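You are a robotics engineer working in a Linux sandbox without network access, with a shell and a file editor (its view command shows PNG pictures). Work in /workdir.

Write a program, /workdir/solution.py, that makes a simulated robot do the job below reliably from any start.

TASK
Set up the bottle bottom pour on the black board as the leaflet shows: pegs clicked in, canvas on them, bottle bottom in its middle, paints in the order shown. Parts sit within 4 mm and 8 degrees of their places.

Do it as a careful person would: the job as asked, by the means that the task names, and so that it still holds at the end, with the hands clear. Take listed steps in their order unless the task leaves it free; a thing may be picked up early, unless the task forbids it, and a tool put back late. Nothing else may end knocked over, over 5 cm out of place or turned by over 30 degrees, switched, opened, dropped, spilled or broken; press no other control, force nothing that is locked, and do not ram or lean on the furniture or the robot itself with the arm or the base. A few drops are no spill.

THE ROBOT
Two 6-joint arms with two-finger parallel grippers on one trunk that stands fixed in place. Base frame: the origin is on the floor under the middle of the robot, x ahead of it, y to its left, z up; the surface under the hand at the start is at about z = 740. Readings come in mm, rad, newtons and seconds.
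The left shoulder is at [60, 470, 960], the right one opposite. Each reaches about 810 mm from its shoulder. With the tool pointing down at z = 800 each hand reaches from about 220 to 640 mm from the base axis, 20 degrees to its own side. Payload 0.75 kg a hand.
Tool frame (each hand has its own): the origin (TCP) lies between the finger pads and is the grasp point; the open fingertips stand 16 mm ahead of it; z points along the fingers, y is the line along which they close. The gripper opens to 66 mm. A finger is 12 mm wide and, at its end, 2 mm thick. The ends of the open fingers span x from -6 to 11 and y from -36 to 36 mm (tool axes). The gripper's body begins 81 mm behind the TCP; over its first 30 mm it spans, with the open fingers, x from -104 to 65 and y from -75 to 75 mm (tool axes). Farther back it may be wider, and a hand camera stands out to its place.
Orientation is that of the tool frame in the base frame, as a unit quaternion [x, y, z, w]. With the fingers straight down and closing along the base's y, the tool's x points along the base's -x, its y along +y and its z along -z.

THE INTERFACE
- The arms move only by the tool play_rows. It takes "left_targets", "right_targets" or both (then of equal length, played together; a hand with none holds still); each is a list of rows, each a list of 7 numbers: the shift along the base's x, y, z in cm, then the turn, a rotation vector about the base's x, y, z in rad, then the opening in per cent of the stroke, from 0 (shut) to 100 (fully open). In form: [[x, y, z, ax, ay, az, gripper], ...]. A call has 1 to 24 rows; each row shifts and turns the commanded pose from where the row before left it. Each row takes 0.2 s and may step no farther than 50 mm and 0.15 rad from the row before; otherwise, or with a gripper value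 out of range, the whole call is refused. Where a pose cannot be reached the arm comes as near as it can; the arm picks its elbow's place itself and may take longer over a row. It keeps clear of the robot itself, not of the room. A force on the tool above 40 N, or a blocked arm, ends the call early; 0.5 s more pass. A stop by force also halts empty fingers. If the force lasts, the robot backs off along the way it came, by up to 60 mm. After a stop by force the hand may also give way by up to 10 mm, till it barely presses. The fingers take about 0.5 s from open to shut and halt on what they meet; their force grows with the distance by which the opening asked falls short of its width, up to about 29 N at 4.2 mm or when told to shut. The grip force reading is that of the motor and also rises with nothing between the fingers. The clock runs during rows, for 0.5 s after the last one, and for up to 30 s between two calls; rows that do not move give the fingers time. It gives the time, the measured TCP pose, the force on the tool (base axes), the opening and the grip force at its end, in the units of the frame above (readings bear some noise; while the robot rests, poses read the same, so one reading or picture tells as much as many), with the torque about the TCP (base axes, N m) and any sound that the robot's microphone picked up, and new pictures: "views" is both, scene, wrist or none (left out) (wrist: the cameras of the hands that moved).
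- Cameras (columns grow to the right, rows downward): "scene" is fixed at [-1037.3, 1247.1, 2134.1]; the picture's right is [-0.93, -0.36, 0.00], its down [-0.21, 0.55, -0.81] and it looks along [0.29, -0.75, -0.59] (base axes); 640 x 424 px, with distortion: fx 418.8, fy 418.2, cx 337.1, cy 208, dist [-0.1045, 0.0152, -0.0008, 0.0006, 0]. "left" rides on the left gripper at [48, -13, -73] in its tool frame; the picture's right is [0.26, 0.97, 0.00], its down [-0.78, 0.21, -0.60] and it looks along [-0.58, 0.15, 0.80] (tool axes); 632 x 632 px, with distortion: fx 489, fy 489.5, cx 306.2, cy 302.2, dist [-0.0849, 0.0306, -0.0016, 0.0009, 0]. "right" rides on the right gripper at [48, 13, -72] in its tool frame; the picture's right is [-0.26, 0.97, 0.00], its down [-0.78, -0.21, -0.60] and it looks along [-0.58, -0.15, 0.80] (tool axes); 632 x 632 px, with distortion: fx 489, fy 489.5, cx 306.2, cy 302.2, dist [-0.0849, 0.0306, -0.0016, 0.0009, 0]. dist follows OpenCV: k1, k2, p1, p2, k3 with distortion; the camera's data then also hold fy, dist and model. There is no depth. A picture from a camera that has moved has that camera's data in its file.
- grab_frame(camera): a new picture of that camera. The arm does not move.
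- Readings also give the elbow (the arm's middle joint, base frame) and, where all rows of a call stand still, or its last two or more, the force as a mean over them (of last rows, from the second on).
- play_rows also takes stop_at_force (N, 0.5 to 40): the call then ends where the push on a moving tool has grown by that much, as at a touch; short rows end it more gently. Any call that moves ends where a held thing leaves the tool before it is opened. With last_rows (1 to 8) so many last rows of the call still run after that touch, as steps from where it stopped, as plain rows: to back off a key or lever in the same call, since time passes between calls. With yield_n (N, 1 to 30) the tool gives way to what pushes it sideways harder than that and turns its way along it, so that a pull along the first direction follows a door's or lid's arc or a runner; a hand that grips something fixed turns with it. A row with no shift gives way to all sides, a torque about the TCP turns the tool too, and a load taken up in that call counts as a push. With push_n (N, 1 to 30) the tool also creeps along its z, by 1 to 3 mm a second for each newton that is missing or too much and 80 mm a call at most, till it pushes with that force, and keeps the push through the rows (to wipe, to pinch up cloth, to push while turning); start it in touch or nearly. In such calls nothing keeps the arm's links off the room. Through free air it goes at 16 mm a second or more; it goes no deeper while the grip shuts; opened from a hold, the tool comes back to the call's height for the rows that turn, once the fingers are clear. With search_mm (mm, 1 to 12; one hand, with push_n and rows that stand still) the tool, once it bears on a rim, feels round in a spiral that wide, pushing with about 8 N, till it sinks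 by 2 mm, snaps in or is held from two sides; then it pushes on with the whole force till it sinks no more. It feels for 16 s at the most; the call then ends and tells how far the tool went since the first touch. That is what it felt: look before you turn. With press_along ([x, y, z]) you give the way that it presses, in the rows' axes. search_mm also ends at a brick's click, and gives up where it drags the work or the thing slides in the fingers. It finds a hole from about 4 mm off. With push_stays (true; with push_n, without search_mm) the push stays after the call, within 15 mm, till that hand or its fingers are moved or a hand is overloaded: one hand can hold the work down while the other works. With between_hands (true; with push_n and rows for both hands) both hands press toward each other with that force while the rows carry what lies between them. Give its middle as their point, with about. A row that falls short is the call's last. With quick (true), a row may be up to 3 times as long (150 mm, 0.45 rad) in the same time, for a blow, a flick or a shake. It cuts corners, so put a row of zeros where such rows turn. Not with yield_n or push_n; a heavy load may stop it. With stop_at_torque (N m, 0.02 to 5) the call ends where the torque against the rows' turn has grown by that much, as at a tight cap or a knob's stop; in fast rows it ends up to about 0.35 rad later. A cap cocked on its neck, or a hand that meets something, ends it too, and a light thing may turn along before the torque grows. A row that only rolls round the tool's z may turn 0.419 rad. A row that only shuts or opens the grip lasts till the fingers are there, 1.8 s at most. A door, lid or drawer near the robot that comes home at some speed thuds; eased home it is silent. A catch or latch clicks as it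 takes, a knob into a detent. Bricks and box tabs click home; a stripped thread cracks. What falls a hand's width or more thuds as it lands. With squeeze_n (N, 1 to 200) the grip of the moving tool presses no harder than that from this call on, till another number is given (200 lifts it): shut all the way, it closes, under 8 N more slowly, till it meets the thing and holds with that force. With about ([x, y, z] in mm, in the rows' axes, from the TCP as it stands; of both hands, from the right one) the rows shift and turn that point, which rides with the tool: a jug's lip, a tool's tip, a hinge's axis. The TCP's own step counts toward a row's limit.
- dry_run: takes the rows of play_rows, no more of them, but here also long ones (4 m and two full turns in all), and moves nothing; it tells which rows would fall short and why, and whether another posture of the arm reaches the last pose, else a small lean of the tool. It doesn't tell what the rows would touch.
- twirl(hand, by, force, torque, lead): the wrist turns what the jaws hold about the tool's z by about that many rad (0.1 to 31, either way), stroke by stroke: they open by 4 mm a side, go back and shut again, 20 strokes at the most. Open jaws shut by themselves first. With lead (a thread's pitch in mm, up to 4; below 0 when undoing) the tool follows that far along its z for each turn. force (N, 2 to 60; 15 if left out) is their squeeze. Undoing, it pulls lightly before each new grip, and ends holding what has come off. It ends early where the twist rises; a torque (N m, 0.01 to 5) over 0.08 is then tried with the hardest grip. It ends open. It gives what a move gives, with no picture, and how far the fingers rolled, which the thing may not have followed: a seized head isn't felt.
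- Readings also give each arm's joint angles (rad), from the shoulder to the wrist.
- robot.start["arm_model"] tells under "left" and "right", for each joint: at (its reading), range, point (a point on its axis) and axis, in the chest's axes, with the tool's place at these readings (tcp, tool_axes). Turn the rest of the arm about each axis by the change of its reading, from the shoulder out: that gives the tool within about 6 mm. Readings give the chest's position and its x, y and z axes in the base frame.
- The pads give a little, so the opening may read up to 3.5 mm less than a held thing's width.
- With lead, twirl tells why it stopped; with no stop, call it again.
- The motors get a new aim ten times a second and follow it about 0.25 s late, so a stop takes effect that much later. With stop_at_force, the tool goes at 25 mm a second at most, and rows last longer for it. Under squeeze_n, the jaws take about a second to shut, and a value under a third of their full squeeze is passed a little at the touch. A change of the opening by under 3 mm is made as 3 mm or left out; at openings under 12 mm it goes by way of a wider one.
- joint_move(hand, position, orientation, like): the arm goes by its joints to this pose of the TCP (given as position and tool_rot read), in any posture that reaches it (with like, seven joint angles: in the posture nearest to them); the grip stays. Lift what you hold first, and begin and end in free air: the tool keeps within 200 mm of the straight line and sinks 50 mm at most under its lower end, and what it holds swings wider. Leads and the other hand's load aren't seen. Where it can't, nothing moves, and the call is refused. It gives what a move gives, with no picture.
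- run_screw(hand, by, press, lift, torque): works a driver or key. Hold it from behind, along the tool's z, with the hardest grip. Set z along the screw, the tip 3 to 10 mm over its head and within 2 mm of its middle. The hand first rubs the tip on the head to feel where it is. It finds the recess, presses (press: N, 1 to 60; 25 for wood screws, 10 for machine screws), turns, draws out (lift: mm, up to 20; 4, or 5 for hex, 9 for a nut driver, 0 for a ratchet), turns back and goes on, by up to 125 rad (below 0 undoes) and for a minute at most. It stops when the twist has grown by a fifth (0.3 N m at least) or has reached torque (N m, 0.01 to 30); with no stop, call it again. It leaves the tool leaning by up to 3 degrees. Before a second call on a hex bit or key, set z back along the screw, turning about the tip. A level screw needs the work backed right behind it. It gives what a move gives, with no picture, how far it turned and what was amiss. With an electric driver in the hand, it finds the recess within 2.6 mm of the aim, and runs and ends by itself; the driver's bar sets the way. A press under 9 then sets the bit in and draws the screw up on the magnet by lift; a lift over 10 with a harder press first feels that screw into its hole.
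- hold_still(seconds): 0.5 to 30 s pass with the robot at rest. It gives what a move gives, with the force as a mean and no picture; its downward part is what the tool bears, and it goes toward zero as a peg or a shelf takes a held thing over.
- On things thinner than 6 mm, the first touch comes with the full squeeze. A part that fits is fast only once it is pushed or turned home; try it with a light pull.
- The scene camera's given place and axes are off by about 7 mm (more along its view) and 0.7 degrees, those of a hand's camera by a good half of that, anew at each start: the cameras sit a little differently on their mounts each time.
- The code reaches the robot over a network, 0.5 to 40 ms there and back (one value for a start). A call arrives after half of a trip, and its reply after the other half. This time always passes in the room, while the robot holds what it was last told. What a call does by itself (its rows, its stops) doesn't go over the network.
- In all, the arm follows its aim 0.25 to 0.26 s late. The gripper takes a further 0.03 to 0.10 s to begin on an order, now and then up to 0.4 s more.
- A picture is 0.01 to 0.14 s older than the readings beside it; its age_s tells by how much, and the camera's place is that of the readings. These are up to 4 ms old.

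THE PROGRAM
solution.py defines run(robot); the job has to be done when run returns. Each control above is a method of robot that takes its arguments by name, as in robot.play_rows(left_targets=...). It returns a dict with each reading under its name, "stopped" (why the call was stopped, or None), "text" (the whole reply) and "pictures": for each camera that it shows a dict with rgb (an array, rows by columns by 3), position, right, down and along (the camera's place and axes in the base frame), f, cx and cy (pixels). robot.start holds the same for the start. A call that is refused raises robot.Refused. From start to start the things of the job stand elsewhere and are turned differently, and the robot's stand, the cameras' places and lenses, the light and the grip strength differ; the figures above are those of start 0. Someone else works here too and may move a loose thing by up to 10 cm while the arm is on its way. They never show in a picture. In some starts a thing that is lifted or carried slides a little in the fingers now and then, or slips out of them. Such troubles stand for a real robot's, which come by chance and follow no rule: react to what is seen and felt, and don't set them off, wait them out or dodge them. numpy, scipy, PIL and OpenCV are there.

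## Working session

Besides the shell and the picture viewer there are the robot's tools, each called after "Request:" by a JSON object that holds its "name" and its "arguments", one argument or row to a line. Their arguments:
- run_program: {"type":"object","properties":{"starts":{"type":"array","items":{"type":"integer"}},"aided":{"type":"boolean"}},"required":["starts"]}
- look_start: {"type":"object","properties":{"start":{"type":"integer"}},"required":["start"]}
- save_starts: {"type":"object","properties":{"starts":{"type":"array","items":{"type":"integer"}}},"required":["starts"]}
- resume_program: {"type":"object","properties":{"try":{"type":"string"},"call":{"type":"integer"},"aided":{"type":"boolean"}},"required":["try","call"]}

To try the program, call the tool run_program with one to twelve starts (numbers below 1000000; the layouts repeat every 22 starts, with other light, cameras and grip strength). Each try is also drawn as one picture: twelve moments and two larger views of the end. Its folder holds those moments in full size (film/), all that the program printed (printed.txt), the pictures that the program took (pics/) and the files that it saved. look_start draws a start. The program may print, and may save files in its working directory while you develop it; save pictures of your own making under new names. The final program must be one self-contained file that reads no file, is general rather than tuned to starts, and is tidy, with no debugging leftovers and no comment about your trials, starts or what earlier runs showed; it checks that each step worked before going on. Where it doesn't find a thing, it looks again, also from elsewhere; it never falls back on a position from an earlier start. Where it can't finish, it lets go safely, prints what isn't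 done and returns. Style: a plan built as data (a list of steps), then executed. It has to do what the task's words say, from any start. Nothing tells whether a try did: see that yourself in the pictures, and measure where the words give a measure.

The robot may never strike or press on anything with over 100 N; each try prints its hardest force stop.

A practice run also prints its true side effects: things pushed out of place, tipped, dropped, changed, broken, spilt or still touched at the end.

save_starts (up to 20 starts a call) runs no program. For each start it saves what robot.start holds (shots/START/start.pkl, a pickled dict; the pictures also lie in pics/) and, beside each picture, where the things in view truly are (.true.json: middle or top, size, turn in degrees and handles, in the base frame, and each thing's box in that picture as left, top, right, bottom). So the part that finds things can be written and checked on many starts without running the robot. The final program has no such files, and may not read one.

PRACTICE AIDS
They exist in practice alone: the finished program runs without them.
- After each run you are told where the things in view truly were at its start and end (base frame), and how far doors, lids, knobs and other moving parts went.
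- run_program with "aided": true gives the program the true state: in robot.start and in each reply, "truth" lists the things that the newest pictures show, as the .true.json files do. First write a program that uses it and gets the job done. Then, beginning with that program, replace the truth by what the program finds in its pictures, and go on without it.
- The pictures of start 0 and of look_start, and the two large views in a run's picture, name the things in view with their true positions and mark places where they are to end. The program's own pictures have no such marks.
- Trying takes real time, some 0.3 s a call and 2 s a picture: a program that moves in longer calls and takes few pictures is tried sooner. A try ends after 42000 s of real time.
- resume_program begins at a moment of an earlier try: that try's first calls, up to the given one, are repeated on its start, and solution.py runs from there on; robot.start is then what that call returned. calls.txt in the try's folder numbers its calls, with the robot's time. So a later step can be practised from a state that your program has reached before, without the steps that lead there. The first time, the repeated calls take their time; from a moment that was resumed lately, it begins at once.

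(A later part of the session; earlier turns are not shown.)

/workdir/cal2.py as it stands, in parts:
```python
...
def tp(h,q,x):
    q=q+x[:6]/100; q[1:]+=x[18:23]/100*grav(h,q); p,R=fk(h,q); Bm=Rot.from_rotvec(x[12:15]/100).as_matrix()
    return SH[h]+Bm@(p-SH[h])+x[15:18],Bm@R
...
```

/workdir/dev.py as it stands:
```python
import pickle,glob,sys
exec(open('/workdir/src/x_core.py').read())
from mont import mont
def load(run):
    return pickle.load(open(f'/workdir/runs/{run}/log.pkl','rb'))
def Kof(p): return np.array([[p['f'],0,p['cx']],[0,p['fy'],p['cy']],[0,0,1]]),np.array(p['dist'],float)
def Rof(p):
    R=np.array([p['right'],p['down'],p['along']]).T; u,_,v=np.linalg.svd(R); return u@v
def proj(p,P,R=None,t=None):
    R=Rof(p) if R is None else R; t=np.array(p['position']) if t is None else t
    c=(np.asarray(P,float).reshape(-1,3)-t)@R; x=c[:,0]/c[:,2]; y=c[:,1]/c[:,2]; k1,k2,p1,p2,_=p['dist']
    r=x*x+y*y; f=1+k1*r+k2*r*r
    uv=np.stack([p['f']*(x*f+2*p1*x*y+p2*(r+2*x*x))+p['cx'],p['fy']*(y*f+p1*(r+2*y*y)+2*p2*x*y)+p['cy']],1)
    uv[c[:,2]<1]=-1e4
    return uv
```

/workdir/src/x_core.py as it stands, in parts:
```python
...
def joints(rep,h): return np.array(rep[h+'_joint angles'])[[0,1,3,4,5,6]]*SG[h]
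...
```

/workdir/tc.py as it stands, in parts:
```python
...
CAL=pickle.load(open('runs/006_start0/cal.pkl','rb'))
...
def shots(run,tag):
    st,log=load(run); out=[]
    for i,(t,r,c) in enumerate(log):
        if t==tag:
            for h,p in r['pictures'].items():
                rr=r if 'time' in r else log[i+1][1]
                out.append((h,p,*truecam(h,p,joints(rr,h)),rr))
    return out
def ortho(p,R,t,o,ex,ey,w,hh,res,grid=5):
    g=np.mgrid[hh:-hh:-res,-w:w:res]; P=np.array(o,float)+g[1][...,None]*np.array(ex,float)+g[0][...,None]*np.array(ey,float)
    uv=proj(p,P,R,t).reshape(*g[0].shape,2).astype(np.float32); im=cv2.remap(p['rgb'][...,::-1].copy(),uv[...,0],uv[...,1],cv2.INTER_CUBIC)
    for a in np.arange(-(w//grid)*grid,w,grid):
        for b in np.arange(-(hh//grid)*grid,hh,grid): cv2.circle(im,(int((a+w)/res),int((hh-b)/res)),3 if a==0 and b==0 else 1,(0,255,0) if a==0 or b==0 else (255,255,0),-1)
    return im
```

```bash
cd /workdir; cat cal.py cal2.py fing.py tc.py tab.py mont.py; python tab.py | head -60
```

```text
from bfit import *
def grav(h,q):
    A=rz(q[0]); el=A@ry(q[1])@[60,0,300.]; F=A@ry(q[1]+q[2]); w=el+300*F[:,2]; R=F@rz(q[3])@ry(q[4])@rz(q[5])
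    ms=[(0.8,el*0.7,1),(0.7,el+150*F[:,2],2),(0.8,w+R@[-10,0,80],5)]
    ax=[(np.zeros(3),A[:,1],1),(el,A[:,1],2),(w,F[:,2],3),(w,(F@rz(q[3]))[:,1],4),(w,R[:,2],5)]
    return np.array([sum(np.cross((c-o)/1000,[0,0,-9.81*m])@a for m,c,k in ms if k>=j) for o,a,j in ax])
def model(h,f,x,use):
    q=f['q'].copy(); x=x*use
    q+=x[0:6]/100; q[1:]+=x[18:23]/100*f['g']; q+=x[23:29]/100*(f['q']-[0,.5,1.3,0,1.2,0]); q[1:]+=x[29:34]/100*np.tanh(f['g']*8); q+=x[34:40]/100*np.tanh((f['qc']-f['q'])*200)
    p,R=fk(h,q); p0,R0=fk(h,f['q'])
    # camera in the read tool frame
    Rc=f['rot'].T@Rof(f['p']); tc=f['rot'].T@(f['p']['position']-f['pos'])
    p=p+(f['pos']-p0); R=R@R0.T@f['rot']
    t=p+R@(tc+x[6:9]); Rr=R@Rot.from_rotvec(x[9:12]/100).as_matrix()@Rc
    Bm=Rot.from_rotvec(x[12:15]/100).as_matrix()
    return Bm@Rr, SH[h]+Bm@(t-SH[h])+x[15:18]
for run in (sys.argv[1:] if __name__=="__main__" else []):
  F=pickle.load(open(f'runs/{run}/fits.pkl','rb'))
  for h in SH:
    S=[f for f in F if f['h']==h and f['qc'] is not None]
    for f in S: f['g']=grav(h,f['q'])
    def res(x,use):
        o=[]
        for f in S:
            A=rz(f['yaw']); R,t=model(h,f,x,use); o.append(np.r_[(A@f['t']+f['c']-t),rv(A@f['R']@R.T)*200])
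        return np.r_[np.ravel(o),x*0.08]
    for name,u in (('off+mount',[(0,12)]),('+base',[(0,18)]),('+sag',[(0,23)]),('+gain',[(0,29)]),('+lash',[(0,34)]),('+fric',[(0,40)])):
        use=np.zeros(40); use[u[0][0]:u[0][1]]=1
        s=least_squares(res,np.zeros(40),args=(use,),loss='soft_l1'); r=s.fun[:-40].reshape(-1,6)
        print(run,h,name,'rms pos',r[:,:3].std(0),'rot deg',np.degrees(r[:,3:].std(0)/200))
        if name in('+sag','+fric'): x=s.x; print('    off',x[:6],'mount',x[6:12],'base',x[12:18],'\n    sag',x[18:23],'gain',x[23:29],'lash',x[29:34],'fric',x[34:40])
from bfit import *
from cal import grav
def nominal(F):
    return np.mean([f['rot'].T@(f['p']['position']-f['pos']) for f in F],0), Rot.from_matrix([f['rot'].T@Rof(f['p']) for f in F]).mean().as_matrix()
def qfrom(h,p,R,q0):
    s=least_squares(lambda q:np.r_[fk(h,q)[0]-p,200*rv(fk(h,q)[1]@R.T)],q0); return s.x
def tp(h,q,x):
    q=q+x[:6]/100; q[1:]+=x[18:23]/100*grav(h,q); p,R=fk(h,q); Bm=Rot.from_rotvec(x[12:15]/100).as_matrix()
    return SH[h]+Bm@(p-SH[h])+x[15:18],Bm@R
def camp(h,q,x,tc,Rc):
    p,R=tp(h,q,x); return p+R@(tc+x[6:9]),R@Rot.from_rotvec(x[9:12]/100).as_matrix()@Rc
SIG=np.array([3]*6+[4]*3+[.5]*3+[1]*3+[6]*3+[.3]*5)
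if __name__=='__main__':
 for run in ('006_start0','006_start12','006_start16'):
  F=pickle.load(open(f'runs/{run}/fits.pkl','rb')); out={}
  for h in SH:
    S=[f for f in F if f['h']==h]; tc,Rc=nominal(S)
    print(h,'nominal',tc,np.std([f['rot'].T@(f['p']['position']-f['pos']) for f in S],0),np.degrees(Rot.from_matrix(Rc).as_euler('XYZ')),np.degrees(Rot.from_matrix(Rc).as_euler('ZYZ')))
    for mode in ('q','pose','cam'):
        for f in S:
            if mode=='q': f['qq']=f['q']
            elif mode=='pose': f['qq']=qfrom(h,f['pos'],f['rot'],f['q'])
            else: R=Rof(f['p'])@Rc.T; f['qq']=qfrom(h,f['p']['position']-R@tc,R,f['q'])
        def res(x):
            o=[]
            for f in S:
                A=rz(f['yaw']); t,R=camp(h,f['qq'],x,tc,Rc); o.append(np.r_[(A@f['t']+f['c']-t),rv(A@f['R']@R.T)*200])
            return np.r_[np.ravel(o),x*0.25/SIG]
        s=least_squares(res,np.zeros(23),loss='soft_l1'); r=s.fun[:-23].reshape(-1,6)
        print('  ',mode,'rms pos',r[:,:3].std(0),'rot deg',np.degrees(r[:,3:].std(0)/200),'dq',np.std([f['qq']-f['q'] for f in S],0)*1e3)
    out[h]=(s.x,tc,Rc); print('    ',s.x)
  pickle.dump(out,open(f'runs/{run}/cal.pkl','wb'))
from cal2 import *
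from scipy.ndimage import map_coordinates
TC={'left':np.array([48.2,-12.7,-72.]),'right':np.array([48.2,12.7,-72.])}
RC={h:Rot.from_euler('ZYZ',[s*165.15,36.64,-90],degrees=True).as_matrix() for h,s in (('left',1),('right',-1))}
st,log=load('007_start0'); P0=st['pictures']['left']
data=[]; keys=[]; X0=[]
for run in ('006_start0','006_start12','006_start16'):
    cal=pickle.load(open(f'runs/{run}/cal.pkl','rb'))
    for h in SH:
        x,tc,Rc=cal[h]; keys.append((run,h)); X0.append((tc+x[6:9],Rot.from_rotvec(x[9:12]/100).as_matrix()@Rc))
        data.append((len(keys)-1,66.,np.load(f'v/max_{run}_{h}.npy').astype(np.float32)))
for t,r,c in log:
    if t=='open':
        for h,p in r['pictures'].items(): data.append((keys.index(('006_start0',h)),r[h+'_finger_gap'],p['rgb'].max(2).astype(np.float32)))
print([d[1] for d in data])
def pose(k,m): A=Rot.from_rotvec(m[3:]/100).as_matrix(); return A@X0[k][1],A@X0[k][0]+m[:3]
def segs(g,gap,s):
    A,B,C,E,F=[(v+[0,(gap-66)/2*g[15],0])*[1,s,1] for v in g[:15].reshape(5,3)]
    return [(A,E),(B,C),(C,F)]
g=np.array([8,35,16,8,33,16,-4,33,16,30,50,-40,-12,36,-40,1.]); M=np.zeros((6,6))
def edges(k,gap,im,g,M,span):
    R,t=pose(k,M[k]); out=[]
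    for s in (1,-1):
        cen=proj(P0,np.array([2,33+(gap-66)/2+1,0])*[1,s,1],R,t)[0]
        for e,(a,b) in enumerate(segs(g,gap,s)):
            ts=np.linspace(.2,.8,8) if e==1 else np.linspace(.06,.9,24)
            uv=proj(P0,a+ts[:,None]*(b-a),R,t); d=proj(P0,a+(ts[:,None]+.01)*(b-a),R,t)-uv; n=d[:,::-1]*[1,-1]/np.linalg.norm(d,axis=1)[:,None]
            if (uv[0]-cen)@n[0]<0: n=-n
            o=np.arange(-span,span+.1,.5)
            for u,nn in zip(uv,n):
                q=u+o[:,None]*nn
                if q.min()<1 or q.max()>630: continue
                I=map_coordinates(im,q.T[::-1],order=1); gr=I[4:]-I[:-4]; gr=gr*(I[:-4]<100); j=gr.argmax()
                if gr[j]<25: continue
                w=np.clip(gr-gr[j]*.5,0,None)*(abs(np.arange(len(gr))-j)<6); out.append((s,e,*(u+nn*(w*o[2:-2]).sum()/w.sum())))
    return np.array(out)
def und(uv): K,d=Kof(P0); return np.c_[cv2.undistortPoints(uv.reshape(-1,1,2).copy(),K,d).reshape(-1,2),np.ones(len(uv))]
for it,span in enumerate((60,40,25,15,8,5,4)):
    use=data[:6] if it<3 else data
    Ed=[edges(k,gap,im,g,M,span) for k,gap,im in use]; U=[und(e[:,2:]) for e in Ed]
    def res(x):
        g=x[:16]; M=x[16:].reshape(6,6); o=[]
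        for (k,gap,im),e,u in zip(use,Ed,U):
            R,t=pose(k,M[k])
            for s in (1,-1):
                for j,(a,b) in enumerate(segs(g,gap,s)):
                    n=np.cross((a-t)@R,(b-t)@R); n/=np.linalg.norm(n[:2]); o.append(u[(e[:,0]==s)&(e[:,1]==j)]@n*489)
        pri=[(M/[.5,.5,6,.08,.08,.8]).ravel(),(g[[2,5,8]]-16)*[30,3,3],(g[[11,14]]+40)*10,[g[0]-g[3],(g[1]-g[4]-2)*.5,(g[15]-1)*100]]
        return np.concatenate(o+pri)
    s=least_squares(res,np.r_[g,M.ravel()],loss='soft_l1',f_scale=1); g=s.x[:16]; M=s.x[16:].reshape(6,6)
    print(span,np.median(abs(s.fun)),np.percentile(abs(s.fun),90),g)
print(M)
ims=[]
for k,gap,im in data[:2]+data[6:11:2]+data[13:14]:
    v=cv2.cvtColor(im.astype(np.uint8),cv2.COLOR_GRAY2BGR); R,t=pose(k,M[k])
    for s in (1,-1):
        for a,b in segs(g,gap,s): cv2.polylines(v,[proj(P0,a+np.linspace(0,.9,20)[:,None]*(b-a),R,t).round().astype(np.int32)],False,(0,0,255))
    cv2.circle(v,proj(P0,[0,0,0],R,t)[0].astype(int),3,(0,255,0)); ims.append(v)
cv2.imwrite('v/a.png',cv2.resize(np.vstack([np.hstack(ims[:3]),np.hstack(ims[3:])]),None,fx=.7,fy=.7,interpolation=cv2.INTER_AREA))
pickle.dump((g,M,keys),open('v/fing.pkl','wb'))
from cal2 import *
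CAL=pickle.load(open('runs/006_start0/cal.pkl','rb'))
def truecam(h,p,q):
    x,tc,Rc=CAL[h]; R=Rof(p)@Rc.T; qq=qfrom(h,p['position']-R@tc,R,q); t,R=camp(h,qq,x,tc,Rc); return R,t
def shots(run,tag):
    st,log=load(run); out=[]
    for i,(t,r,c) in enumerate(log):
        if t==tag:
            for h,p in r['pictures'].items():
                rr=r if 'time' in r else log[i+1][1]
                out.append((h,p,*truecam(h,p,joints(rr,h)),rr))
    return out
def ortho(p,R,t,o,ex,ey,w,hh,res,grid=5):
    g=np.mgrid[hh:-hh:-res,-w:w:res]; P=np.array(o,float)+g[1][...,None]*np.array(ex,float)+g[0][...,None]*np.array(ey,float)
    uv=proj(p,P,R,t).reshape(*g[0].shape,2).astype(np.float32); im=cv2.remap(p['rgb'][...,::-1].copy(),uv[...,0],uv[...,1],cv2.INTER_CUBIC)
    for a in np.arange(-(w//grid)*grid,w,grid):
        for b in np.arange(-(hh//grid)*grid,hh,grid): cv2.circle(im,(int((a+w)/res),int((hh-b)/res)),3 if a==0 and b==0 else 1,(0,255,0) if a==0 or b==0 else (255,255,0),-1)
    return im
import json,glob,pickle,sys
for s in range(22):
    seen={}
    for c in ('scene','left','right'):
        d=json.load(open(f'shots/{s}/pics/000_{c}.true.json'))
        for t in d['things']:
            seen[(t['name'],tuple(t['centre']))]=t
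    st=pickle.load(open(f'shots/{s}/start.pkl','rb'))
    print('== start',s,st['left_position'],st['right_position'],st['pictures']['scene']['position'], st['chest position'])
    for k,t in sorted(seen.items()):
        print('   %-22s'%t['name'],t['centre'],t['size'],'yaw',t['yaw'],'tilt',t['tilt'],t['foot_top_z'],{a:b for a,b in t.items() if a not in('name','centre','size','yaw','tilt','foot_top_z','box')} or '')
import cv2,sys,numpy as np
def mont(files,out,cols=3,scale=1.0,rot=False):
    ims=[]
    for f in files:
        im=cv2.imread(f)
        if rot: im=cv2.rotate(im,cv2.ROTATE_180)
        if scale!=1: im=cv2.resize(im,None,fx=scale,fy=scale,interpolation=cv2.INTER_AREA if scale<1 else cv2.INTER_CUBIC)
        im=im.copy(); cv2.putText(im,'/'.join(f.split('/')[-3:]).replace('/pics',''),(4,14),0,0.45,(0,255,255),1)
        ims.append(im)
    h=max(i.shape[0] for i in ims); w=max(i.shape[1] for i in ims)
    rows=(len(ims)+cols-1)//cols
    o=np.zeros((rows*h,cols*w,3),np.uint8)
    for k,i in enumerate(ims):
        o[k//cols*h:k//cols*h+i.shape[0],k%cols*w:k%cols*w+i.shape[1]]=i
    cv2.imwrite(out,o)
if __name__=='__main__':
    mont(sys.argv[4:],sys.argv[1],int(sys.argv[2]),float(sys.argv[3]))
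== start 0 [354.2, -6.7, 955.1] [359.1, -381.2, 1015.3] [-1037.3  1247.1  2134.1] [0.2, -0.1, 959.9]
   black pouring board    [436.0, -47.0, 750.0] [300.0, 300.0, 21.0] yaw -91.0 tilt 0 [740.0, 761.0] 
   canvas board           [445.0, 252.0, 759.0] [220.0, 300.0, 39.0] yaw -91.0 tilt 0 [740.0, 779.0] 
   green paint pot        [348.0, -350.0, 775.0] [47.0, 47.0, 52.0] yaw -91.0 tilt 0 [749.0, 801.0] 
   navy paint pot         [395.0, -517.0, 760.0] [47.0, 47.0, 52.0] yaw 4.0 tilt 83 [729.0, 792.0] 
   paint pot board        [448.0, -350.0, 744.0] [220.0, 300.0, 9.0] yaw -90.0 tilt 0 [740.0, 749.0] 
   pouring leaflet        [786.0, -30.0, 873.0] [420.0, 193.0, 265.0] yaw -93.0 tilt 0 [740.0, 1005.0] 
   red peg                [384.0, 318.0, 758.0] [19.0, 19.0, 35.0] yaw -78.0 tilt 90 [749.0, 768.0] 
   red peg                [522.0, 125.0, 749.0] [19.0, 19.0, 35.0] yaw -108.0 tilt 90 [738.0, 761.0] 
   small blank canvas     [495.0, 250.0, 787.0] [150.0, 150.0, 17.0] yaw -91.0 tilt 0 [779.0, 796.0] 
   small bottle bottom    [338.0, -253.0, 762.0] [56.0, 57.0, 25.0] yaw -73.0 tilt 0 [749.0, 774.0] 
   turquoise paint pot    [583.0, -441.0, 775.0] [47.0, 47.0, 52.0] yaw 34.0 tilt 0 [749.0, 801.0] 
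   white paint pot        [486.0, -294.0, 775.0] [47.0, 47.0, 52.0] yaw -133.0 tilt 0 [749.0, 801.0] 
   yellow paint pot       [499.0, -393.0, 775.0] [47.0, 47.0, 52.0] yaw 24.0 tilt 0 [749.0, 801.0] 
== start 1 [343.6, 86.9, 1013.7] [316.1, -160.8, 1042.2] [ -884.  -2348.1  2179.8] [0.0, -0.0, 959.9]
   black pouring board    [540.0, 10.0, 750.0] [300.0, 300.0, 21.0] yaw -88.0 tilt 0 [740.0, 761.0] 
   canvas board           [560.0, 301.0, 759.0] [220.0, 300.0, 39.0] yaw -92.0 tilt 0 [740.0, 779.0] 
   green paint pot        [698.0, -331.0, 775.0] [47.0, 47.0, 52.0] yaw 4.0 tilt 0 [749.0, 801.0] 
   navy paint pot         [585.0, -251.0, 775.0] [47.0, 47.0, 52.0] yaw -138.0 tilt 0 [749.0, 801.0] 
   paint pot board        [573.0, -345.0, 744.0] [220.0, 300.0, 9.0] yaw -92.0 tilt 0 [740.0, 749.0] 
   red peg                [386.0, 304.0, 749.0] [19.0, 19.0, 35.0] yaw 173.0 tilt 90 [738.0, 761.0] 
   red peg                [493.0, 279.0, 758.0] [19.0, 19.0, 35.0] yaw 105.0 tilt 90 [747.0, 770.0] 
   red peg                [494.0, 217.0, 758.0] [19.0, 19.0, 35.0] yaw -27.0 tilt 90 [747.0, 770.0] 
   small blank canvas     [610.0, 299.0, 787.0] [150.0, 150.0, 17.0] yaw -92.0 tilt 0 [779.0, 796.0] 
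   small bottle bottom    [414.0, -303.0, 759.0] [56.0, 57.0, 25.0] yaw 0.0 tilt 15 [740.0, 779.0] 
   turquoise paint pot    [713.0, -391.0, 775.0] [47.0, 47.0, 52.0] yaw -143.0 tilt 0 [749.0, 801.0] 
   white paint pot        [489.0, -281.0, 775.0] [47.0, 47.0, 52.0] yaw 163.0 tilt 0 [749.0, 801.0] 
   yellow paint pot       [489.0, -362.0, 775.0] [47.0, 47.0, 52.0] yaw -89.0 tilt 0 [749.0, 801.0] 
== start 2 [344.9, 81.2, 1043.2] [436.2, -334.9, 1019.5] [  55.6 1267.6 1389. ] [-0.1, 0.1, 959.9]
   black pouring board    [462.0, -64.0, 750.0] [300.0, 300.0, 21.0] yaw -88.0 tilt 0 [740.0, 761.0] 
   canvas board           [435.0, 262.0, 759.0] [220.0, 300.0, 39.0] yaw -85.0 tilt 0 [740.0, 779.0] 
   green paint pot        [521.0, -270.0, 775.0] [47.0, 47.0, 52.0] yaw -18.0 tilt 0 [749.0, 801.0] 
   navy paint pot         [339.0, -426.0, 775.0] [47.0, 47.0, 52.0] yaw 176.0 tilt 0 [749.0, 801.0] 
   paint pot board        [448.0, -350.0, 744.0] [220.0, 300.0, 9.0] yaw -90.0 tilt 0 [740.0, 749.0] 
   red peg                [296.0, 250.0, 758.0] [19.0, 19.0, 35.0] yaw 21.0 tilt 90 [747.0, 770.0] 
   red peg                [354.0, 260.0, 759.0] [19.0, 19.0, 35.0] yaw 5.0 tilt 90 [748.0, 769.0] 
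   red peg                [442.0, 367.0, 759.0] [19.0, 19.0, 35.0] yaw -58.0 tilt 90 [748.0, 770.0] 
   red peg                [527.0, 138.0, 749.0] [19.0, 19.0, 35.0] yaw -95.0 tilt 90 [738.0, 761.0] 
   small blank canvas     [485.0, 267.0, 787.0] [150.0, 150.0, 17.0] yaw -85.0 tilt 0 [779.0, 796.0] 
   small bottle bottom    [303.0, -292.0, 762.0] [56.0, 57.0, 25.0] yaw -152.0 tilt 0 [749.0, 774.0] 
   turquoise paint pot    [382.0, -260.0, 775.0] [47.0, 47.0, 52.0] yaw 4.0 tilt 0 [749.0, 801.0] 
   white paint pot        [448.0, -300.0, 775.0] [47.0, 47.0, 52.0] yaw -90.0 tilt 0 [749.0, 801.0] 
   yellow paint pot       [654.0, -455.0, 760.0] [47.0, 47.0, 52.0] yaw -68.0 tilt 83 [729.0, 792.0] 
== start 3 [351.8, 41.1, 984.9] [447.3, -336.2, 1045.0] [ -75.1 1289.  1363.1] [0.1, -0.2, 959.9]
   black pouring board    [453.0, -63.0, 750.0] [300.0, 300.0, 21.0] yaw -88.0 tilt 0 [740.0, 761.0] 
   canvas board           [467.0, 246.0, 759.0] [220.0, 300.0, 39.0] yaw -89.0 tilt 0 [740.0, 779.0] 
   green paint pot        [532.0, -306.0, 775.0] [47.0, 47.0, 52.0] yaw -75.0 tilt 0 [749.0, 801.0] 
   navy paint pot         [631.0, -346.0, 761.0] [47.0, 47.0, 52.0] yaw -62.0 tilt 83 [725.0, 797.0] 
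   paint pot board        [435.0, -380.0, 744.0] [220.0, 300.0, 9.0] yaw -85.0 tilt 0 [740.0, 749.0] 
   pouring leaflet        [753.0, -78.0, 873.0] [420.0, 193.0, 265.0] yaw -96.0 tilt 0 [740.0, 1005.0] 
   red peg                [331.0, 101.0, 749.0] [19.0, 19.0, 35.0] yaw 56.0 tilt 90 [736.0, 763.0] 
   red peg                [334.0, 379.0, 749.0] [19.0, 19.0, 35.0] yaw 61.0 tilt 90 [736.0, 763.0] 
   red peg                [379.0, 185.0, 758.0] [19.0, 19.0, 35.0] yaw 14.0 tilt 90 [747.0, 770.0] 
   red peg                [401.0, 280.0, 758.0] [19.0, 19.0, 35.0] yaw 153.0 tilt 90 [749.0, 768.0] 
   small blank canvas     [517.0, 247.0, 787.0] [150.0, 150.0, 17.0] yaw -89.0 tilt 0 [779.0, 796.0] 
   small bottle bottom    [347.0, -362.0, 762.0] [56.0, 57.0, 25.0] yaw 101.0 tilt 0 [749.0, 774.0] 
   white paint pot        [521.0, -423.0, 775.0] [47.0, 47.0, 52.0] yaw -165.0 tilt 0 [749.0, 801.0] 
   yellow paint pot       [399.0, -444.0, 775.0] [47.0, 47.0, 52.0] yaw 33.0 tilt 0 [749.0, 801.0] 
== start 4 [287.0, 44.1, 1058.3] [451.3, -386.2, 992.3] [ -808.5 -1343.4  2273.1] [-0.0, 0.1, 960.0]
   black pouring board    [454.0, -14.0, 750.0] [300.0, 300.0, 21.0] yaw -93.0 tilt 0 [740.0, 761.0] Traceback (most recent call last):
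  File "/workdir/tab.py", line 11, in <module>
    print('   %-22s'%t['name'],t['centre'],t['size'],'yaw',t['yaw'],'tilt',t['tilt'],t['foot_top_z'],{a:b for a,b in t.items() if a not in('name','centre','size','yaw','tilt','foot_top_z','box')} or '')
    ~~~~~^^^^^^^^^^^^^^^^^^^^^^^^^^^^^^^^^^^^^^^^^^^^^^^^^^^^^^^^^^^^^^^^^^^^^^^^^^^^^^^^^^^^^^^^^^^^^^^^^^^^^^^^^^^^^^^^^^^^^^^^^^^^^^^^^^^^^^^^^^^^^^^^^^^^^^^^^^^^^^^^^^^^^^^^^^^^^^^^^^^^^^^^^^^^^^^^^
BrokenPipeError: [Errno 32] Broken pipe
```

View /workdir/start0/pics/000_scene.png

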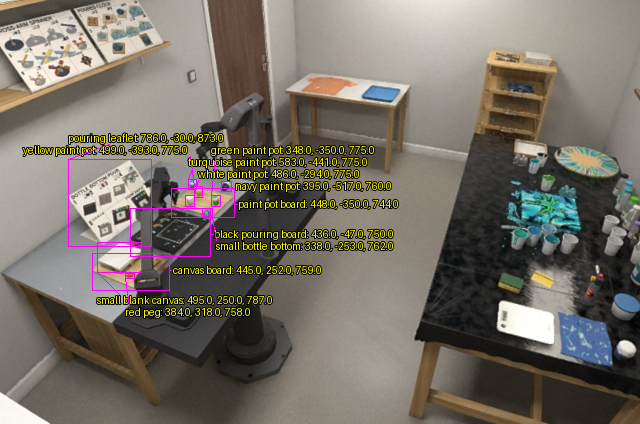

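View /workdir/runs/007_start0/pics/139_right.png

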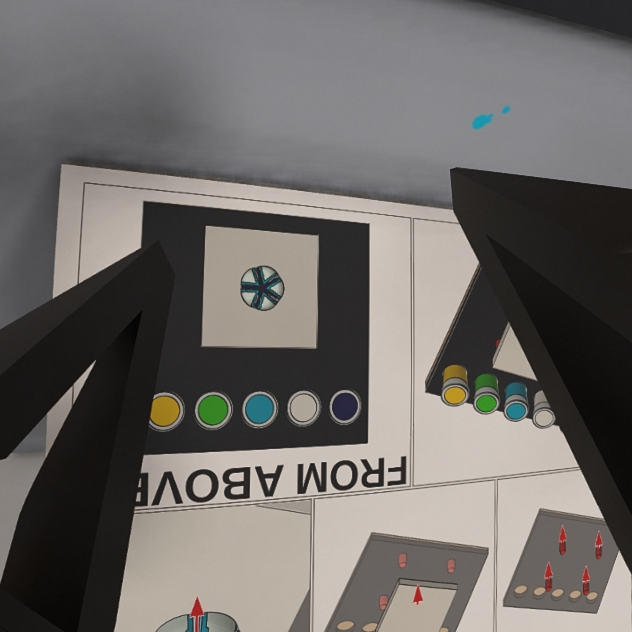

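```bash
cd /workdir; cat > tab2.py <<'E'
import json
for s in range(22):
    seen={}
    for c in ('scene','left','right'):
        for t in json.load(open(f'shots/{s}/pics/000_{c}.true.json'))['things']: seen[(t['name'],tuple(t['centre']))]=t
    o=[]
    for k,t in sorted(seen.items()):
        n={'black pouring board':'BB','canvas board':'CB','paint pot board':'PB','pouring leaflet':'LF','red peg':'peg','small blank canvas':'CV','small bottle bottom':'DM'}.get(t['name'],t['name'][:2])
        if n=='CB': continue
        c=t['centre']; o.append('%s %d,%d'%(n,c[0],c[1])+(' y%d'%t['yaw'] if n in('BB','PB','LF','CV') or t['tilt']>5 else '')+(' T%d'%t['tilt'] if t['tilt']>5 and not(n=='peg' and t['tilt']==90) else ''))
    print(s,'|'.join(o))
E
python tab2.py; ls runs/007_start0/pics | head -200 | tr '\n' ' ' | cut -c1-1500
```

```text
0 BB 436,-47 y-91|gr 348,-350|na 395,-517 y4 T83|PB 448,-350 y-90|LF 786,-30 y-93|peg 384,318 y-78|peg 522,125 y-108|CV 495,250 y-91|DM 338,-253|tu 583,-441|wh 486,-294|ye 499,-393
1 BB 540,10 y-88|gr 698,-331|na 585,-251|PB 573,-345 y-92|peg 386,304 y173|peg 493,279 y105|peg 494,217 y-27|CV 610,299 y-92|DM 414,-303 y0 T15|tu 713,-391|wh 489,-281|ye 489,-362
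2 BB 462,-64 y-88|gr 521,-270|na 339,-426|PB 448,-350 y-90|peg 296,250 y21|peg 354,260 y5|peg 442,367 y-58|peg 527,138 y-95|CV 485,267 y-85|DM 303,-292|tu 382,-260|wh 448,-300|ye 654,-455 y-68 T83
3 BB 453,-63 y-88|gr 532,-306|na 631,-346 y-62 T83|PB 435,-380 y-85|LF 753,-78 y-96|peg 331,101 y56|peg 334,379 y61|peg 379,185 y14|peg 401,280 y153|CV 517,247 y-89|DM 347,-362|wh 521,-423|ye 399,-444
4 BB 454,-14 y-93|gr 653,-325 y-115 T83|na 652,-422 y111 T83|PB 456,-349 y-89|peg 291,255 y89|peg 363,239 y116|peg 375,290 y13|peg 424,236 y50|CV 487,336 y-94|DM 329,-284|tu 261,-397 y-96 T85|wh 478,-306|ye 456,-399
5 BB 456,-67 y2|gr 586,-273|na 493,-369|PB 448,-350 y-90|peg 369,235 y-165|peg 377,159 y21|CV 490,245 y-90|DM 332,-324|tu 375,-435|wh 586,-456|ye 455,-447
6 BB 503,40 y-85|gr 496,-289|na 643,-407 y-10 T83|PB 498,-250 y-90|peg 375,447 y-60|peg 418,419 y29|peg 445,231 y-130 T118|peg 515,471 y14 T100|CV 548,350 y-90|DM 531,-375 y174 T13|tu 375,-281|wh 628,-273|ye 457,-414 y-143 T83
7 BB 474,14 y-88|gr 557,-264|na 426,-460 y-168 T83|PB 493,-299 y-89|peg 369,243 y-14|peg 442,406 y-108|peg 447,229 y10|peg 544,427 y124 T118|CV 556,309 y-89|DM 382,-285|tu 596,-456 y-29 T83|wh 492,-335|ye 691,-273 y-95 T83
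8 BB 498,50 y-90|gr 606,-198|na 652,-402 y-19 T83|PB 500,-257 y-86|peg 353,239 y-97 T180|peg 410,365 y68|peg 418,318 y28|peg 579,258 y-78|CV 539,380 y-86|DM 336,-210 y-93 T15|tu 579,-339|wh 499,-164|ye 499,-259
9 BB 450,-2 y-89|gr 367,-215|na 652,-354 y-97 T83|PB 448,-300 y-90|peg 338,262 y-142 T180|peg 338,459 y81|peg 365,375 y-23|peg 577,191 y58|CV 554,347 y-88|DM 281,-208 y-61 T12|tu 327,-328|wh 459,-465 y-2 T83|ye 503,-327
10 BB 446,-7 y-94|gr 581,-249|na 456,-395|PB 448,-298 y-88|peg 261,378 y176|peg 296,303 y-28|peg 363,208 y-40|peg 506,411 y-90|CV 492,309 y-93|DM 380,-228|tu 539,-454 y24 T83|wh 477,-224|ye 373,-341
11 BB 421,64 y-91|gr 491,-301|na 434,-396 y-70 T83|PB 459,-230 y-85|LF 785,11 y-103|peg 281,345 y176|peg 307,491 y125|peg 360,444 y-86|peg 374,295 y-1|CV 498,355 y-87|DM 318,-167|tu 319,-308|wh 571,-288|ye 467,-216
12 BB 448,0 y-90|gr 509,-220|na 533,-298|PB 448,-300 y-90|peg 266,428 y150|peg 279,348 y-155|peg 310,162 y81|peg 356,450 y111|CV 498,300 y-90|DM 305,-274|tu 303,-386|wh 431,-198|ye 645,-198 y-62 T83
13 BB 448,-50 y-90|gr 596,-245|na 381,-277|PB 448,-350 y-90|LF 763,-143 y-94|peg 296,237 y142|peg 300,145 y-156|peg 383,136 y-54|peg 455,180 y49|CV 492,283 y-93|DM 306,-326|tu 336,-511 y-158 T83|wh 585,-429|ye 535,-319
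14 BB 460,33 y-91|gr 340,-211|na 582,-281|PB 448,-250 y-90|LF 750,178 y-94|peg 362,483 y67|peg 378,274 y29|peg 546,236 y-122 T101|peg 608,286 y-77|CV 488,357 y-91|DM 429,-290|tu 490,-177|wh 448,-414 y-25 T83|ye 580,-398 y24 T83
15 BB 509,-52 y-94|gr 581,-347|na 356,-422|PB 496,-371 y-83|peg 344,124 y77|peg 363,368 y31|peg 444,346 y4|peg 489,162 y-8|CV 538,255 y-99|DM 396,-332|tu 481,-280|wh 509,-374|ye 491,-464
16 BB 456,-99 y83|gr 570,-326|na 450,-311|PB 454,-402 y-94|peg 332,148 y51|peg 370,256 y54|peg 380,206 y102|peg 482,147 y17|CV 486,249 y-90|DM 347,-369|tu 595,-512|wh 437,-440|ye 386,-565 y177 T83
17 BB 462,-91 y-93|gr 528,-382|na 596,-518|PB 455,-413 y-89|peg 299,320 y-75|peg 391,130 y91|peg 433,318 y140 T102|peg 629,113 y51|CV 498,200 y-90|DM 380,-311|tu 321,-489|wh 454,-363|ye 468,-565 y-179 T83
18 BB 528,-10 y-89|gr 687,-252|na 631,-376|PB 564,-297 y-93|peg 468,328 y-41|peg 473,252 y167|peg 500,430 y34 T98|peg 637,195 y-158|CV 601,299 y-94|DM 463,-289|tu 414,-387|wh 566,-264|ye 561,-347
19 BB 448,-100 y-90|gr 348,-317|na 572,-423|PB 448,-400 y-90|peg 292,64 y-39|peg 372,251 y56|peg 384,127 y-12|peg 494,415 y-101|CV 499,192 y-95|DM 283,-462 y59 T13|tu 437,-563 y3 T83|wh 639,-297 y95 T83|ye 460,-303
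20 BB 548,50 y-90|gr 471,-238|na 694,-268|PB 560,-247 y-88|peg 407,359 y20|peg 448,225 y-132|peg 461,473 y63|peg 719,248 y-142|CV 598,350 y-90|DM 487,-157|tu 487,-414 y23 T83|wh 556,-277|ye 366,-355 y-92 T86
21 BB 442,-54 y-92|gr 560,-285|na 634,-359 y93 T83|PB 433,-344 y-90|peg 305,326 y1|peg 370,183 y86|peg 397,277 y12|peg 399,332 y41|CV 494,263 y-98|DM 520,-448|tu 422,-504 y-179 T83|wh 461,-271|ye 365,-322
000_left.json 000_left.png 000_right.json 000_right.png 000_scene.json 000_scene.png 004_left.json 004_left.png 005_left.json 005_left.png 006_left.json 006_left.png 008_left.json 008_left.png 009_left.json 009_left.png 010_left.json 010_left.png 012_right.json 012_right.png 013_right.json 013_right.png 014_right.json 014_right.png 016_right.json 016_right.png 017_right.json 017_right.png 018_right.json 018_right.png 025_right.json 025_right.png 028_right.json 028_right.png 032_right.json 032_right.png 035_right.json 035_right.png 039_right.json 039_right.png 042_right.json 042_right.png 046_right.json 046_right.png 052_right.json 052_right.png 060_left.json 060_left.png 065_left.json 065_left.png 069_left.json 069_left.png 073_left.json 073_left.png 077_left.json 077_left.png 082_left.json 082_left.png 088_left.json 088_left.png 094_left.json 094_left.png 099_left.json 099_left.png 104_left.json 104_left.png 111_right.json 111_right.png 116_right.json 116_right.png 119_right.json 119_right.png 123_right.json 123_right.png 128_right.json 128_right.png 132_right.json 132_right.png 136_right.json 136_right.png 139_right.json 139_right.png 
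```

```bash
cd /workdir; python - <<'E'
from dev import *
st,log=load('007_start0')
n=0
ims={}
for t,r,c in log:
    if r.get('pictures'):
        for h,p in r['pictures'].items(): ims.setdefault(t,[]).append(p['rgb'][...,::-1])
print({k:len(v) for k,v in ims.items()})
sel=[ims['peg'][0],ims['peg'][-1],ims['canvas'][0],ims['canvas'][-1],ims['socket'][0],ims['hole'][0],ims['pot'][0],ims['pot'][-1],ims['dome'][0]]
sel=[cv2.resize(cv2.rotate(s,cv2.ROTATE_180),None,fx=.7,fy=.7,interpolation=cv2.INTER_AREA) for s in sel]
cv2.imwrite('v/a.png',np.vstack([np.hstack(sel[i:i+3]) for i in (0,3,6)]))
E
```

```text
{'open': 12, 'portrait': 8, 'peg': 5, 'canvas': 3, 'socket': 1, 'hole': 1, 'pot': 4, 'dome': 3, 'leaf': 1}
```

View /workdir/v/a.png

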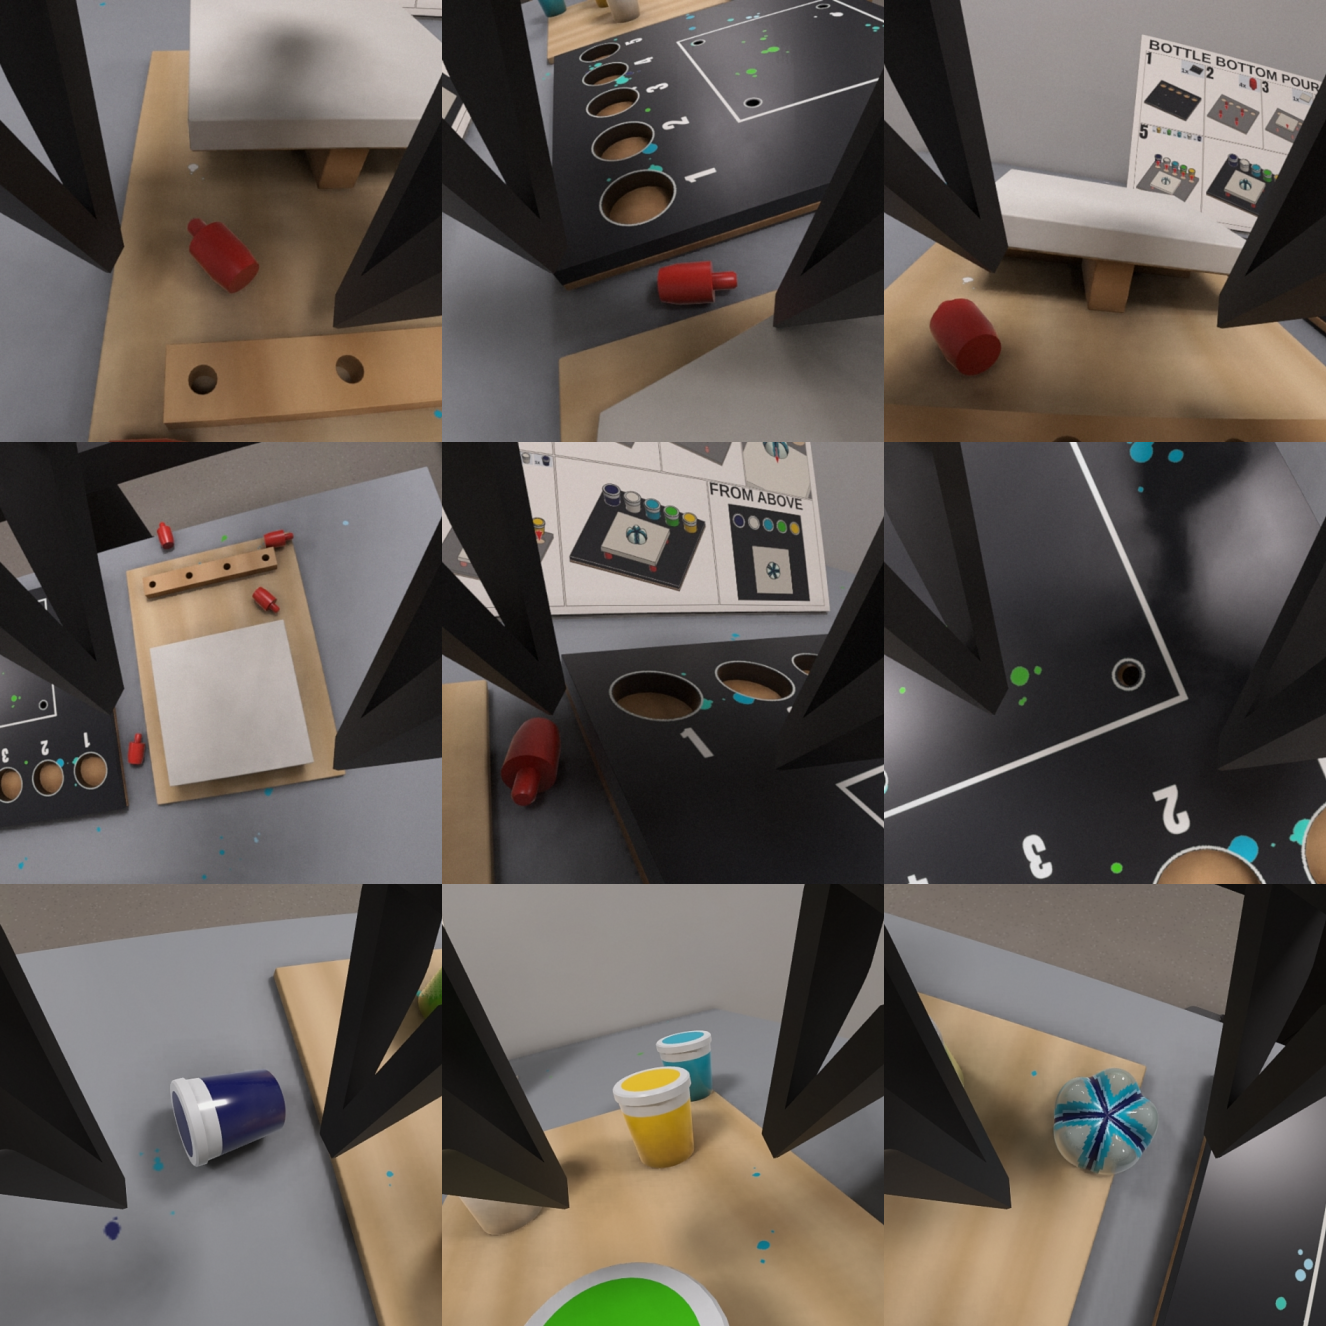

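```bash
cd /workdir; cat src/e3.py src/e4.py | head -60; python - <<'E'
from dev import *
st,log=load('007_start0')
ims=[]
for t,r,c in log:
    if t=='portrait' and r.get('pictures'):
        for h,p in r['pictures'].items(): ims.append(p['rgb'][...,::-1]); print(h,r.get('left_finger_gap'),r.get('left_position'))
sel=[cv2.resize((255*(s/255.)**0.55).astype(np.uint8),None,fx=.62,fy=.62,interpolation=cv2.INTER_AREA) for s in ims]
cv2.imwrite('v/a.png',np.vstack([np.hstack(sel[i:i+4]) for i in (0,4)]))
E
```

```text
def run(robot):
    x=X(robot); rng=np.random.default_rng(1)
    B=[t for t in robot.start['truth'] if 'black' in t['name']][0]; c=np.array(B['centre'][:2]+[761.])
    park={'left':([330,400,1050],tool(0,10)),'right':([330,-400,1050],tool(0,10))}
    for h in SH: go(x,h,*park[h])
    for h in SH:
        s=1 if h=='left' else -1
        cam=np.array([48,-13*s,-73.]); ax=np.array([-.58,.15*s,.8]); n=0; qs=[]
        while len(qs)<26:
            az0=math.degrees(math.atan2(c[1]-SH[h][1],c[0]-60))
            R=tool(az0+rng.uniform(-50,50),rng.uniform(-15,55),rng.uniform(-180,180))
            a=R@ax
            if a[2]>-0.62: continue
            tgt=c+[rng.uniform(-90,60),rng.uniform(-70,70),0]
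            p=tgt-a*rng.uniform(170,400)-R@cam
            if p[2]<860 or p[0]>c[0]+120 or s*p[1]<-200: continue
            q=ik(h,p,R)
            if q is None or abs(q[3])>1.3 or q[4]<0.25 or q[4]>2.1 or q[2]<0.4: continue
            qs.append(q)
        qs.sort(key=lambda q:q[5])
        for q in qs:
            q0=ik(h,*x.cmd[h]); jmove(x,h,q,views='wrist',tag='cal',wait=2)
        go(x,h,*park[h])
    x.save()
def run(robot):
    x=X(robot)
    def shot(h,tgt,dist,az,tilt,roll,tag):
        p,R=lookpose(h,tgt,dist,az,tilt,roll)
        q=ik(h,p,R)
        if q is None: print('no',tag,p); return
        up=ik(h,x.cmd[h][0]+[0,0,max(0,900-x.cmd[h][0][2])],x.cmd[h][1]); up2=ik(h,p+[0,0,max(0,900-p[2])],R)
        if up is not None: jmove(x,h,up,wait=0)
        if up2 is not None: jmove(x,h,up2,wait=0)
        jmove(x,h,q,views='wrist',tag=tag,wait=2); print(tag,p)
    go(x,'left',[380,300,1000],tool(0,50)); go(x,'right',[380,-300,1000],tool(0,50))
    for h in SH:
        for g in (100,75,50,25,0,100): x.move(h,g=g,wait=5,views='wrist',tag='open')
    go(x,'right',[390,-130,960],tool(80,55,0))
    for roll in (-90,-45,0,45,90,135,170):
        go(x,'left',[390,150,930],tool(-30,0,roll+0),wait=2)
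        x.take(robot.grab_frame(camera='right'),'portrait'); x.take(robot.hold_still(seconds=0.5),'after')
    go(x,'left',[390,150,930],tool(-30,0,-70),g=0,wait=5)
    x.take(robot.grab_frame(camera='right'),'portrait'); x.take(robot.hold_still(seconds=0.5),'after')
    go(x,'left',[380,300,1000],tool(0,20),g=100); go(x,'right',[380,-300,1000],tool(0,20))
    shot('left',[384,318,758],130,-20,0,0,'peg'); shot('left',[384,318,758],130,-20,0,90,'peg'); shot('left',[384,318,758],130,-20,25,170,'peg')
    shot('left',[522,125,749],140,-30,25,170,'peg');shot('left',[522,125,749],140,-30,10,90,'peg')
    shot('left',[495,250,770],230,-20,40,0,'canvas'); shot('left',[495,250,770],230,-70,40,0,'canvas'); shot('left',[460,250,770],380,-30,30,175,'canvas')
    shot('left',[538,67,761],150,-40,25,0,'socket');shot('left',[448,14,761],120,-40,35,175,'hole')
    go(x,'left',[380,300,1000],tool(0,20))
    shot('right',[395,-517,760],170,0,20,175,'pot'); shot('right',[395,-517,760],170,0,0,0,'pot'); shot('right',[395,-517,760],170,0,0,90,'pot')
    shot('right',[499,-393,775],200,0,30,0,'pot'); shot('right',[486,-294,775],170,20,25,175,'pot');
    shot('right',[338,-253,762],160,30,25,175,'dome');shot('right',[338,-253,762],160,30,10,0,'dome');shot('right',[338,-253,762],170,90,10,0,'dome')
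    shot('right',[700,-130,790],200,30,20,0,'leaf')
    x.save()
right None None
right None None
right None None
right None None
right None None
right None None
right None None
right None None
```

View /workdir/v/a.png

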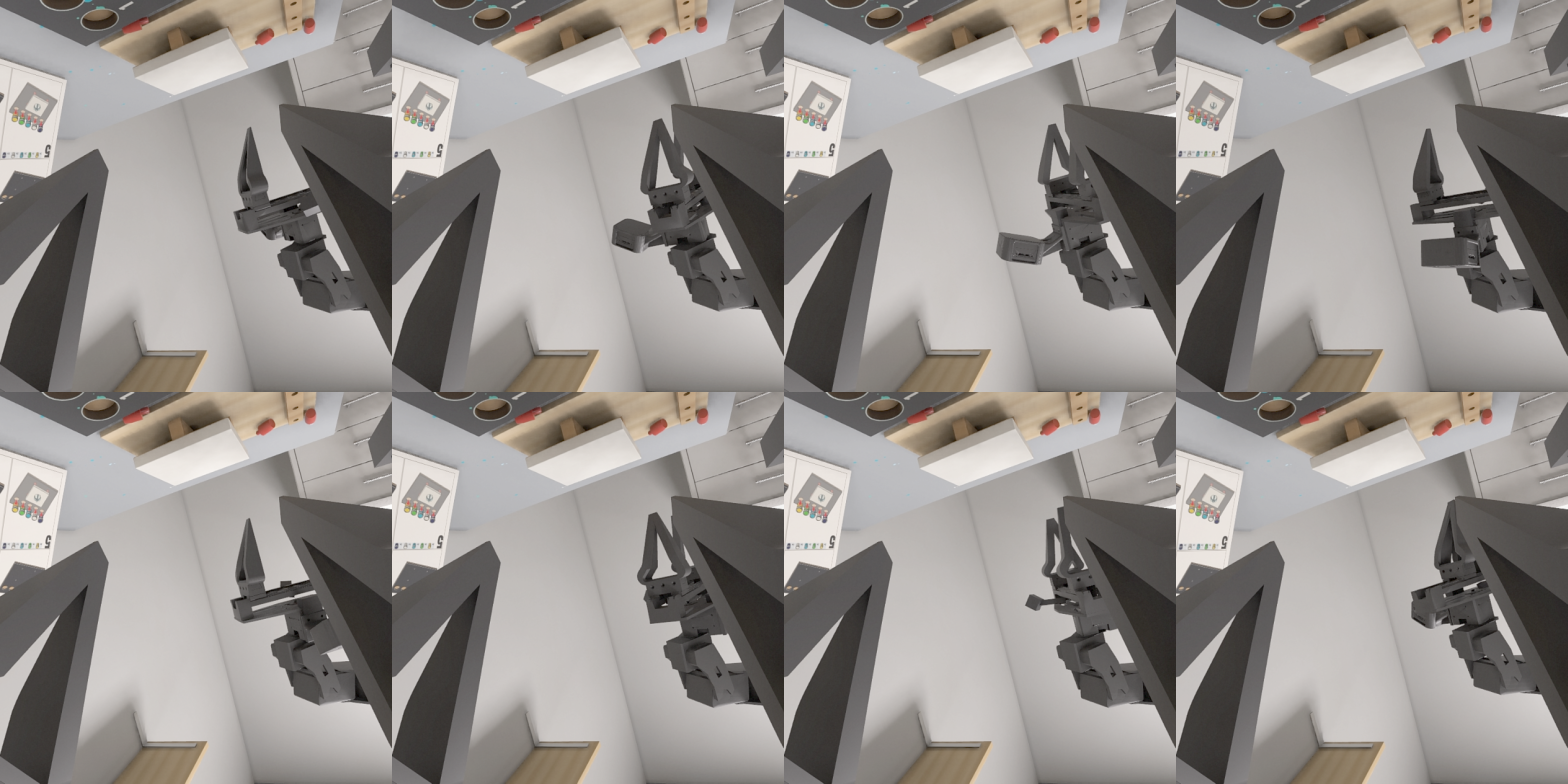

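```bash
cd /workdir; python - <<'E'
from tc import *
S=shots('007_start0','portrait'); ims=[]
for i,ex in ((2,'x'),(6,'x'),(0,'y'),(4,'y')):
    h,p,R,t,rr=S[i]
    x,tc,Rc=CAL['left']; o,Rt=tp('left',joints(rr,'left'),x)
    p=dict(p); p['rgb']=(255*(p['rgb']/255.)**0.5).astype(np.uint8)
    e=Rt[:,0] if ex=='x' else Rt[:,1]
    print(i,'view dir in tool',(o-t)@Rt/np.linalg.norm(o-t))
    ims.append(ortho(p,R,t,o-100*Rt[:,2],e,Rt[:,2],120,140,0.62,grid=20))
cv2.imwrite('v/a.png',np.hstack(ims))
E
```

```text
2 view dir in tool [0.42 0.9  0.06]
6 view dir in tool [-0.25 -0.96  0.11]
0 view dir in tool [-0.9   0.43  0.08]
4 view dir in tool [ 0.91 -0.41  0.08]
```

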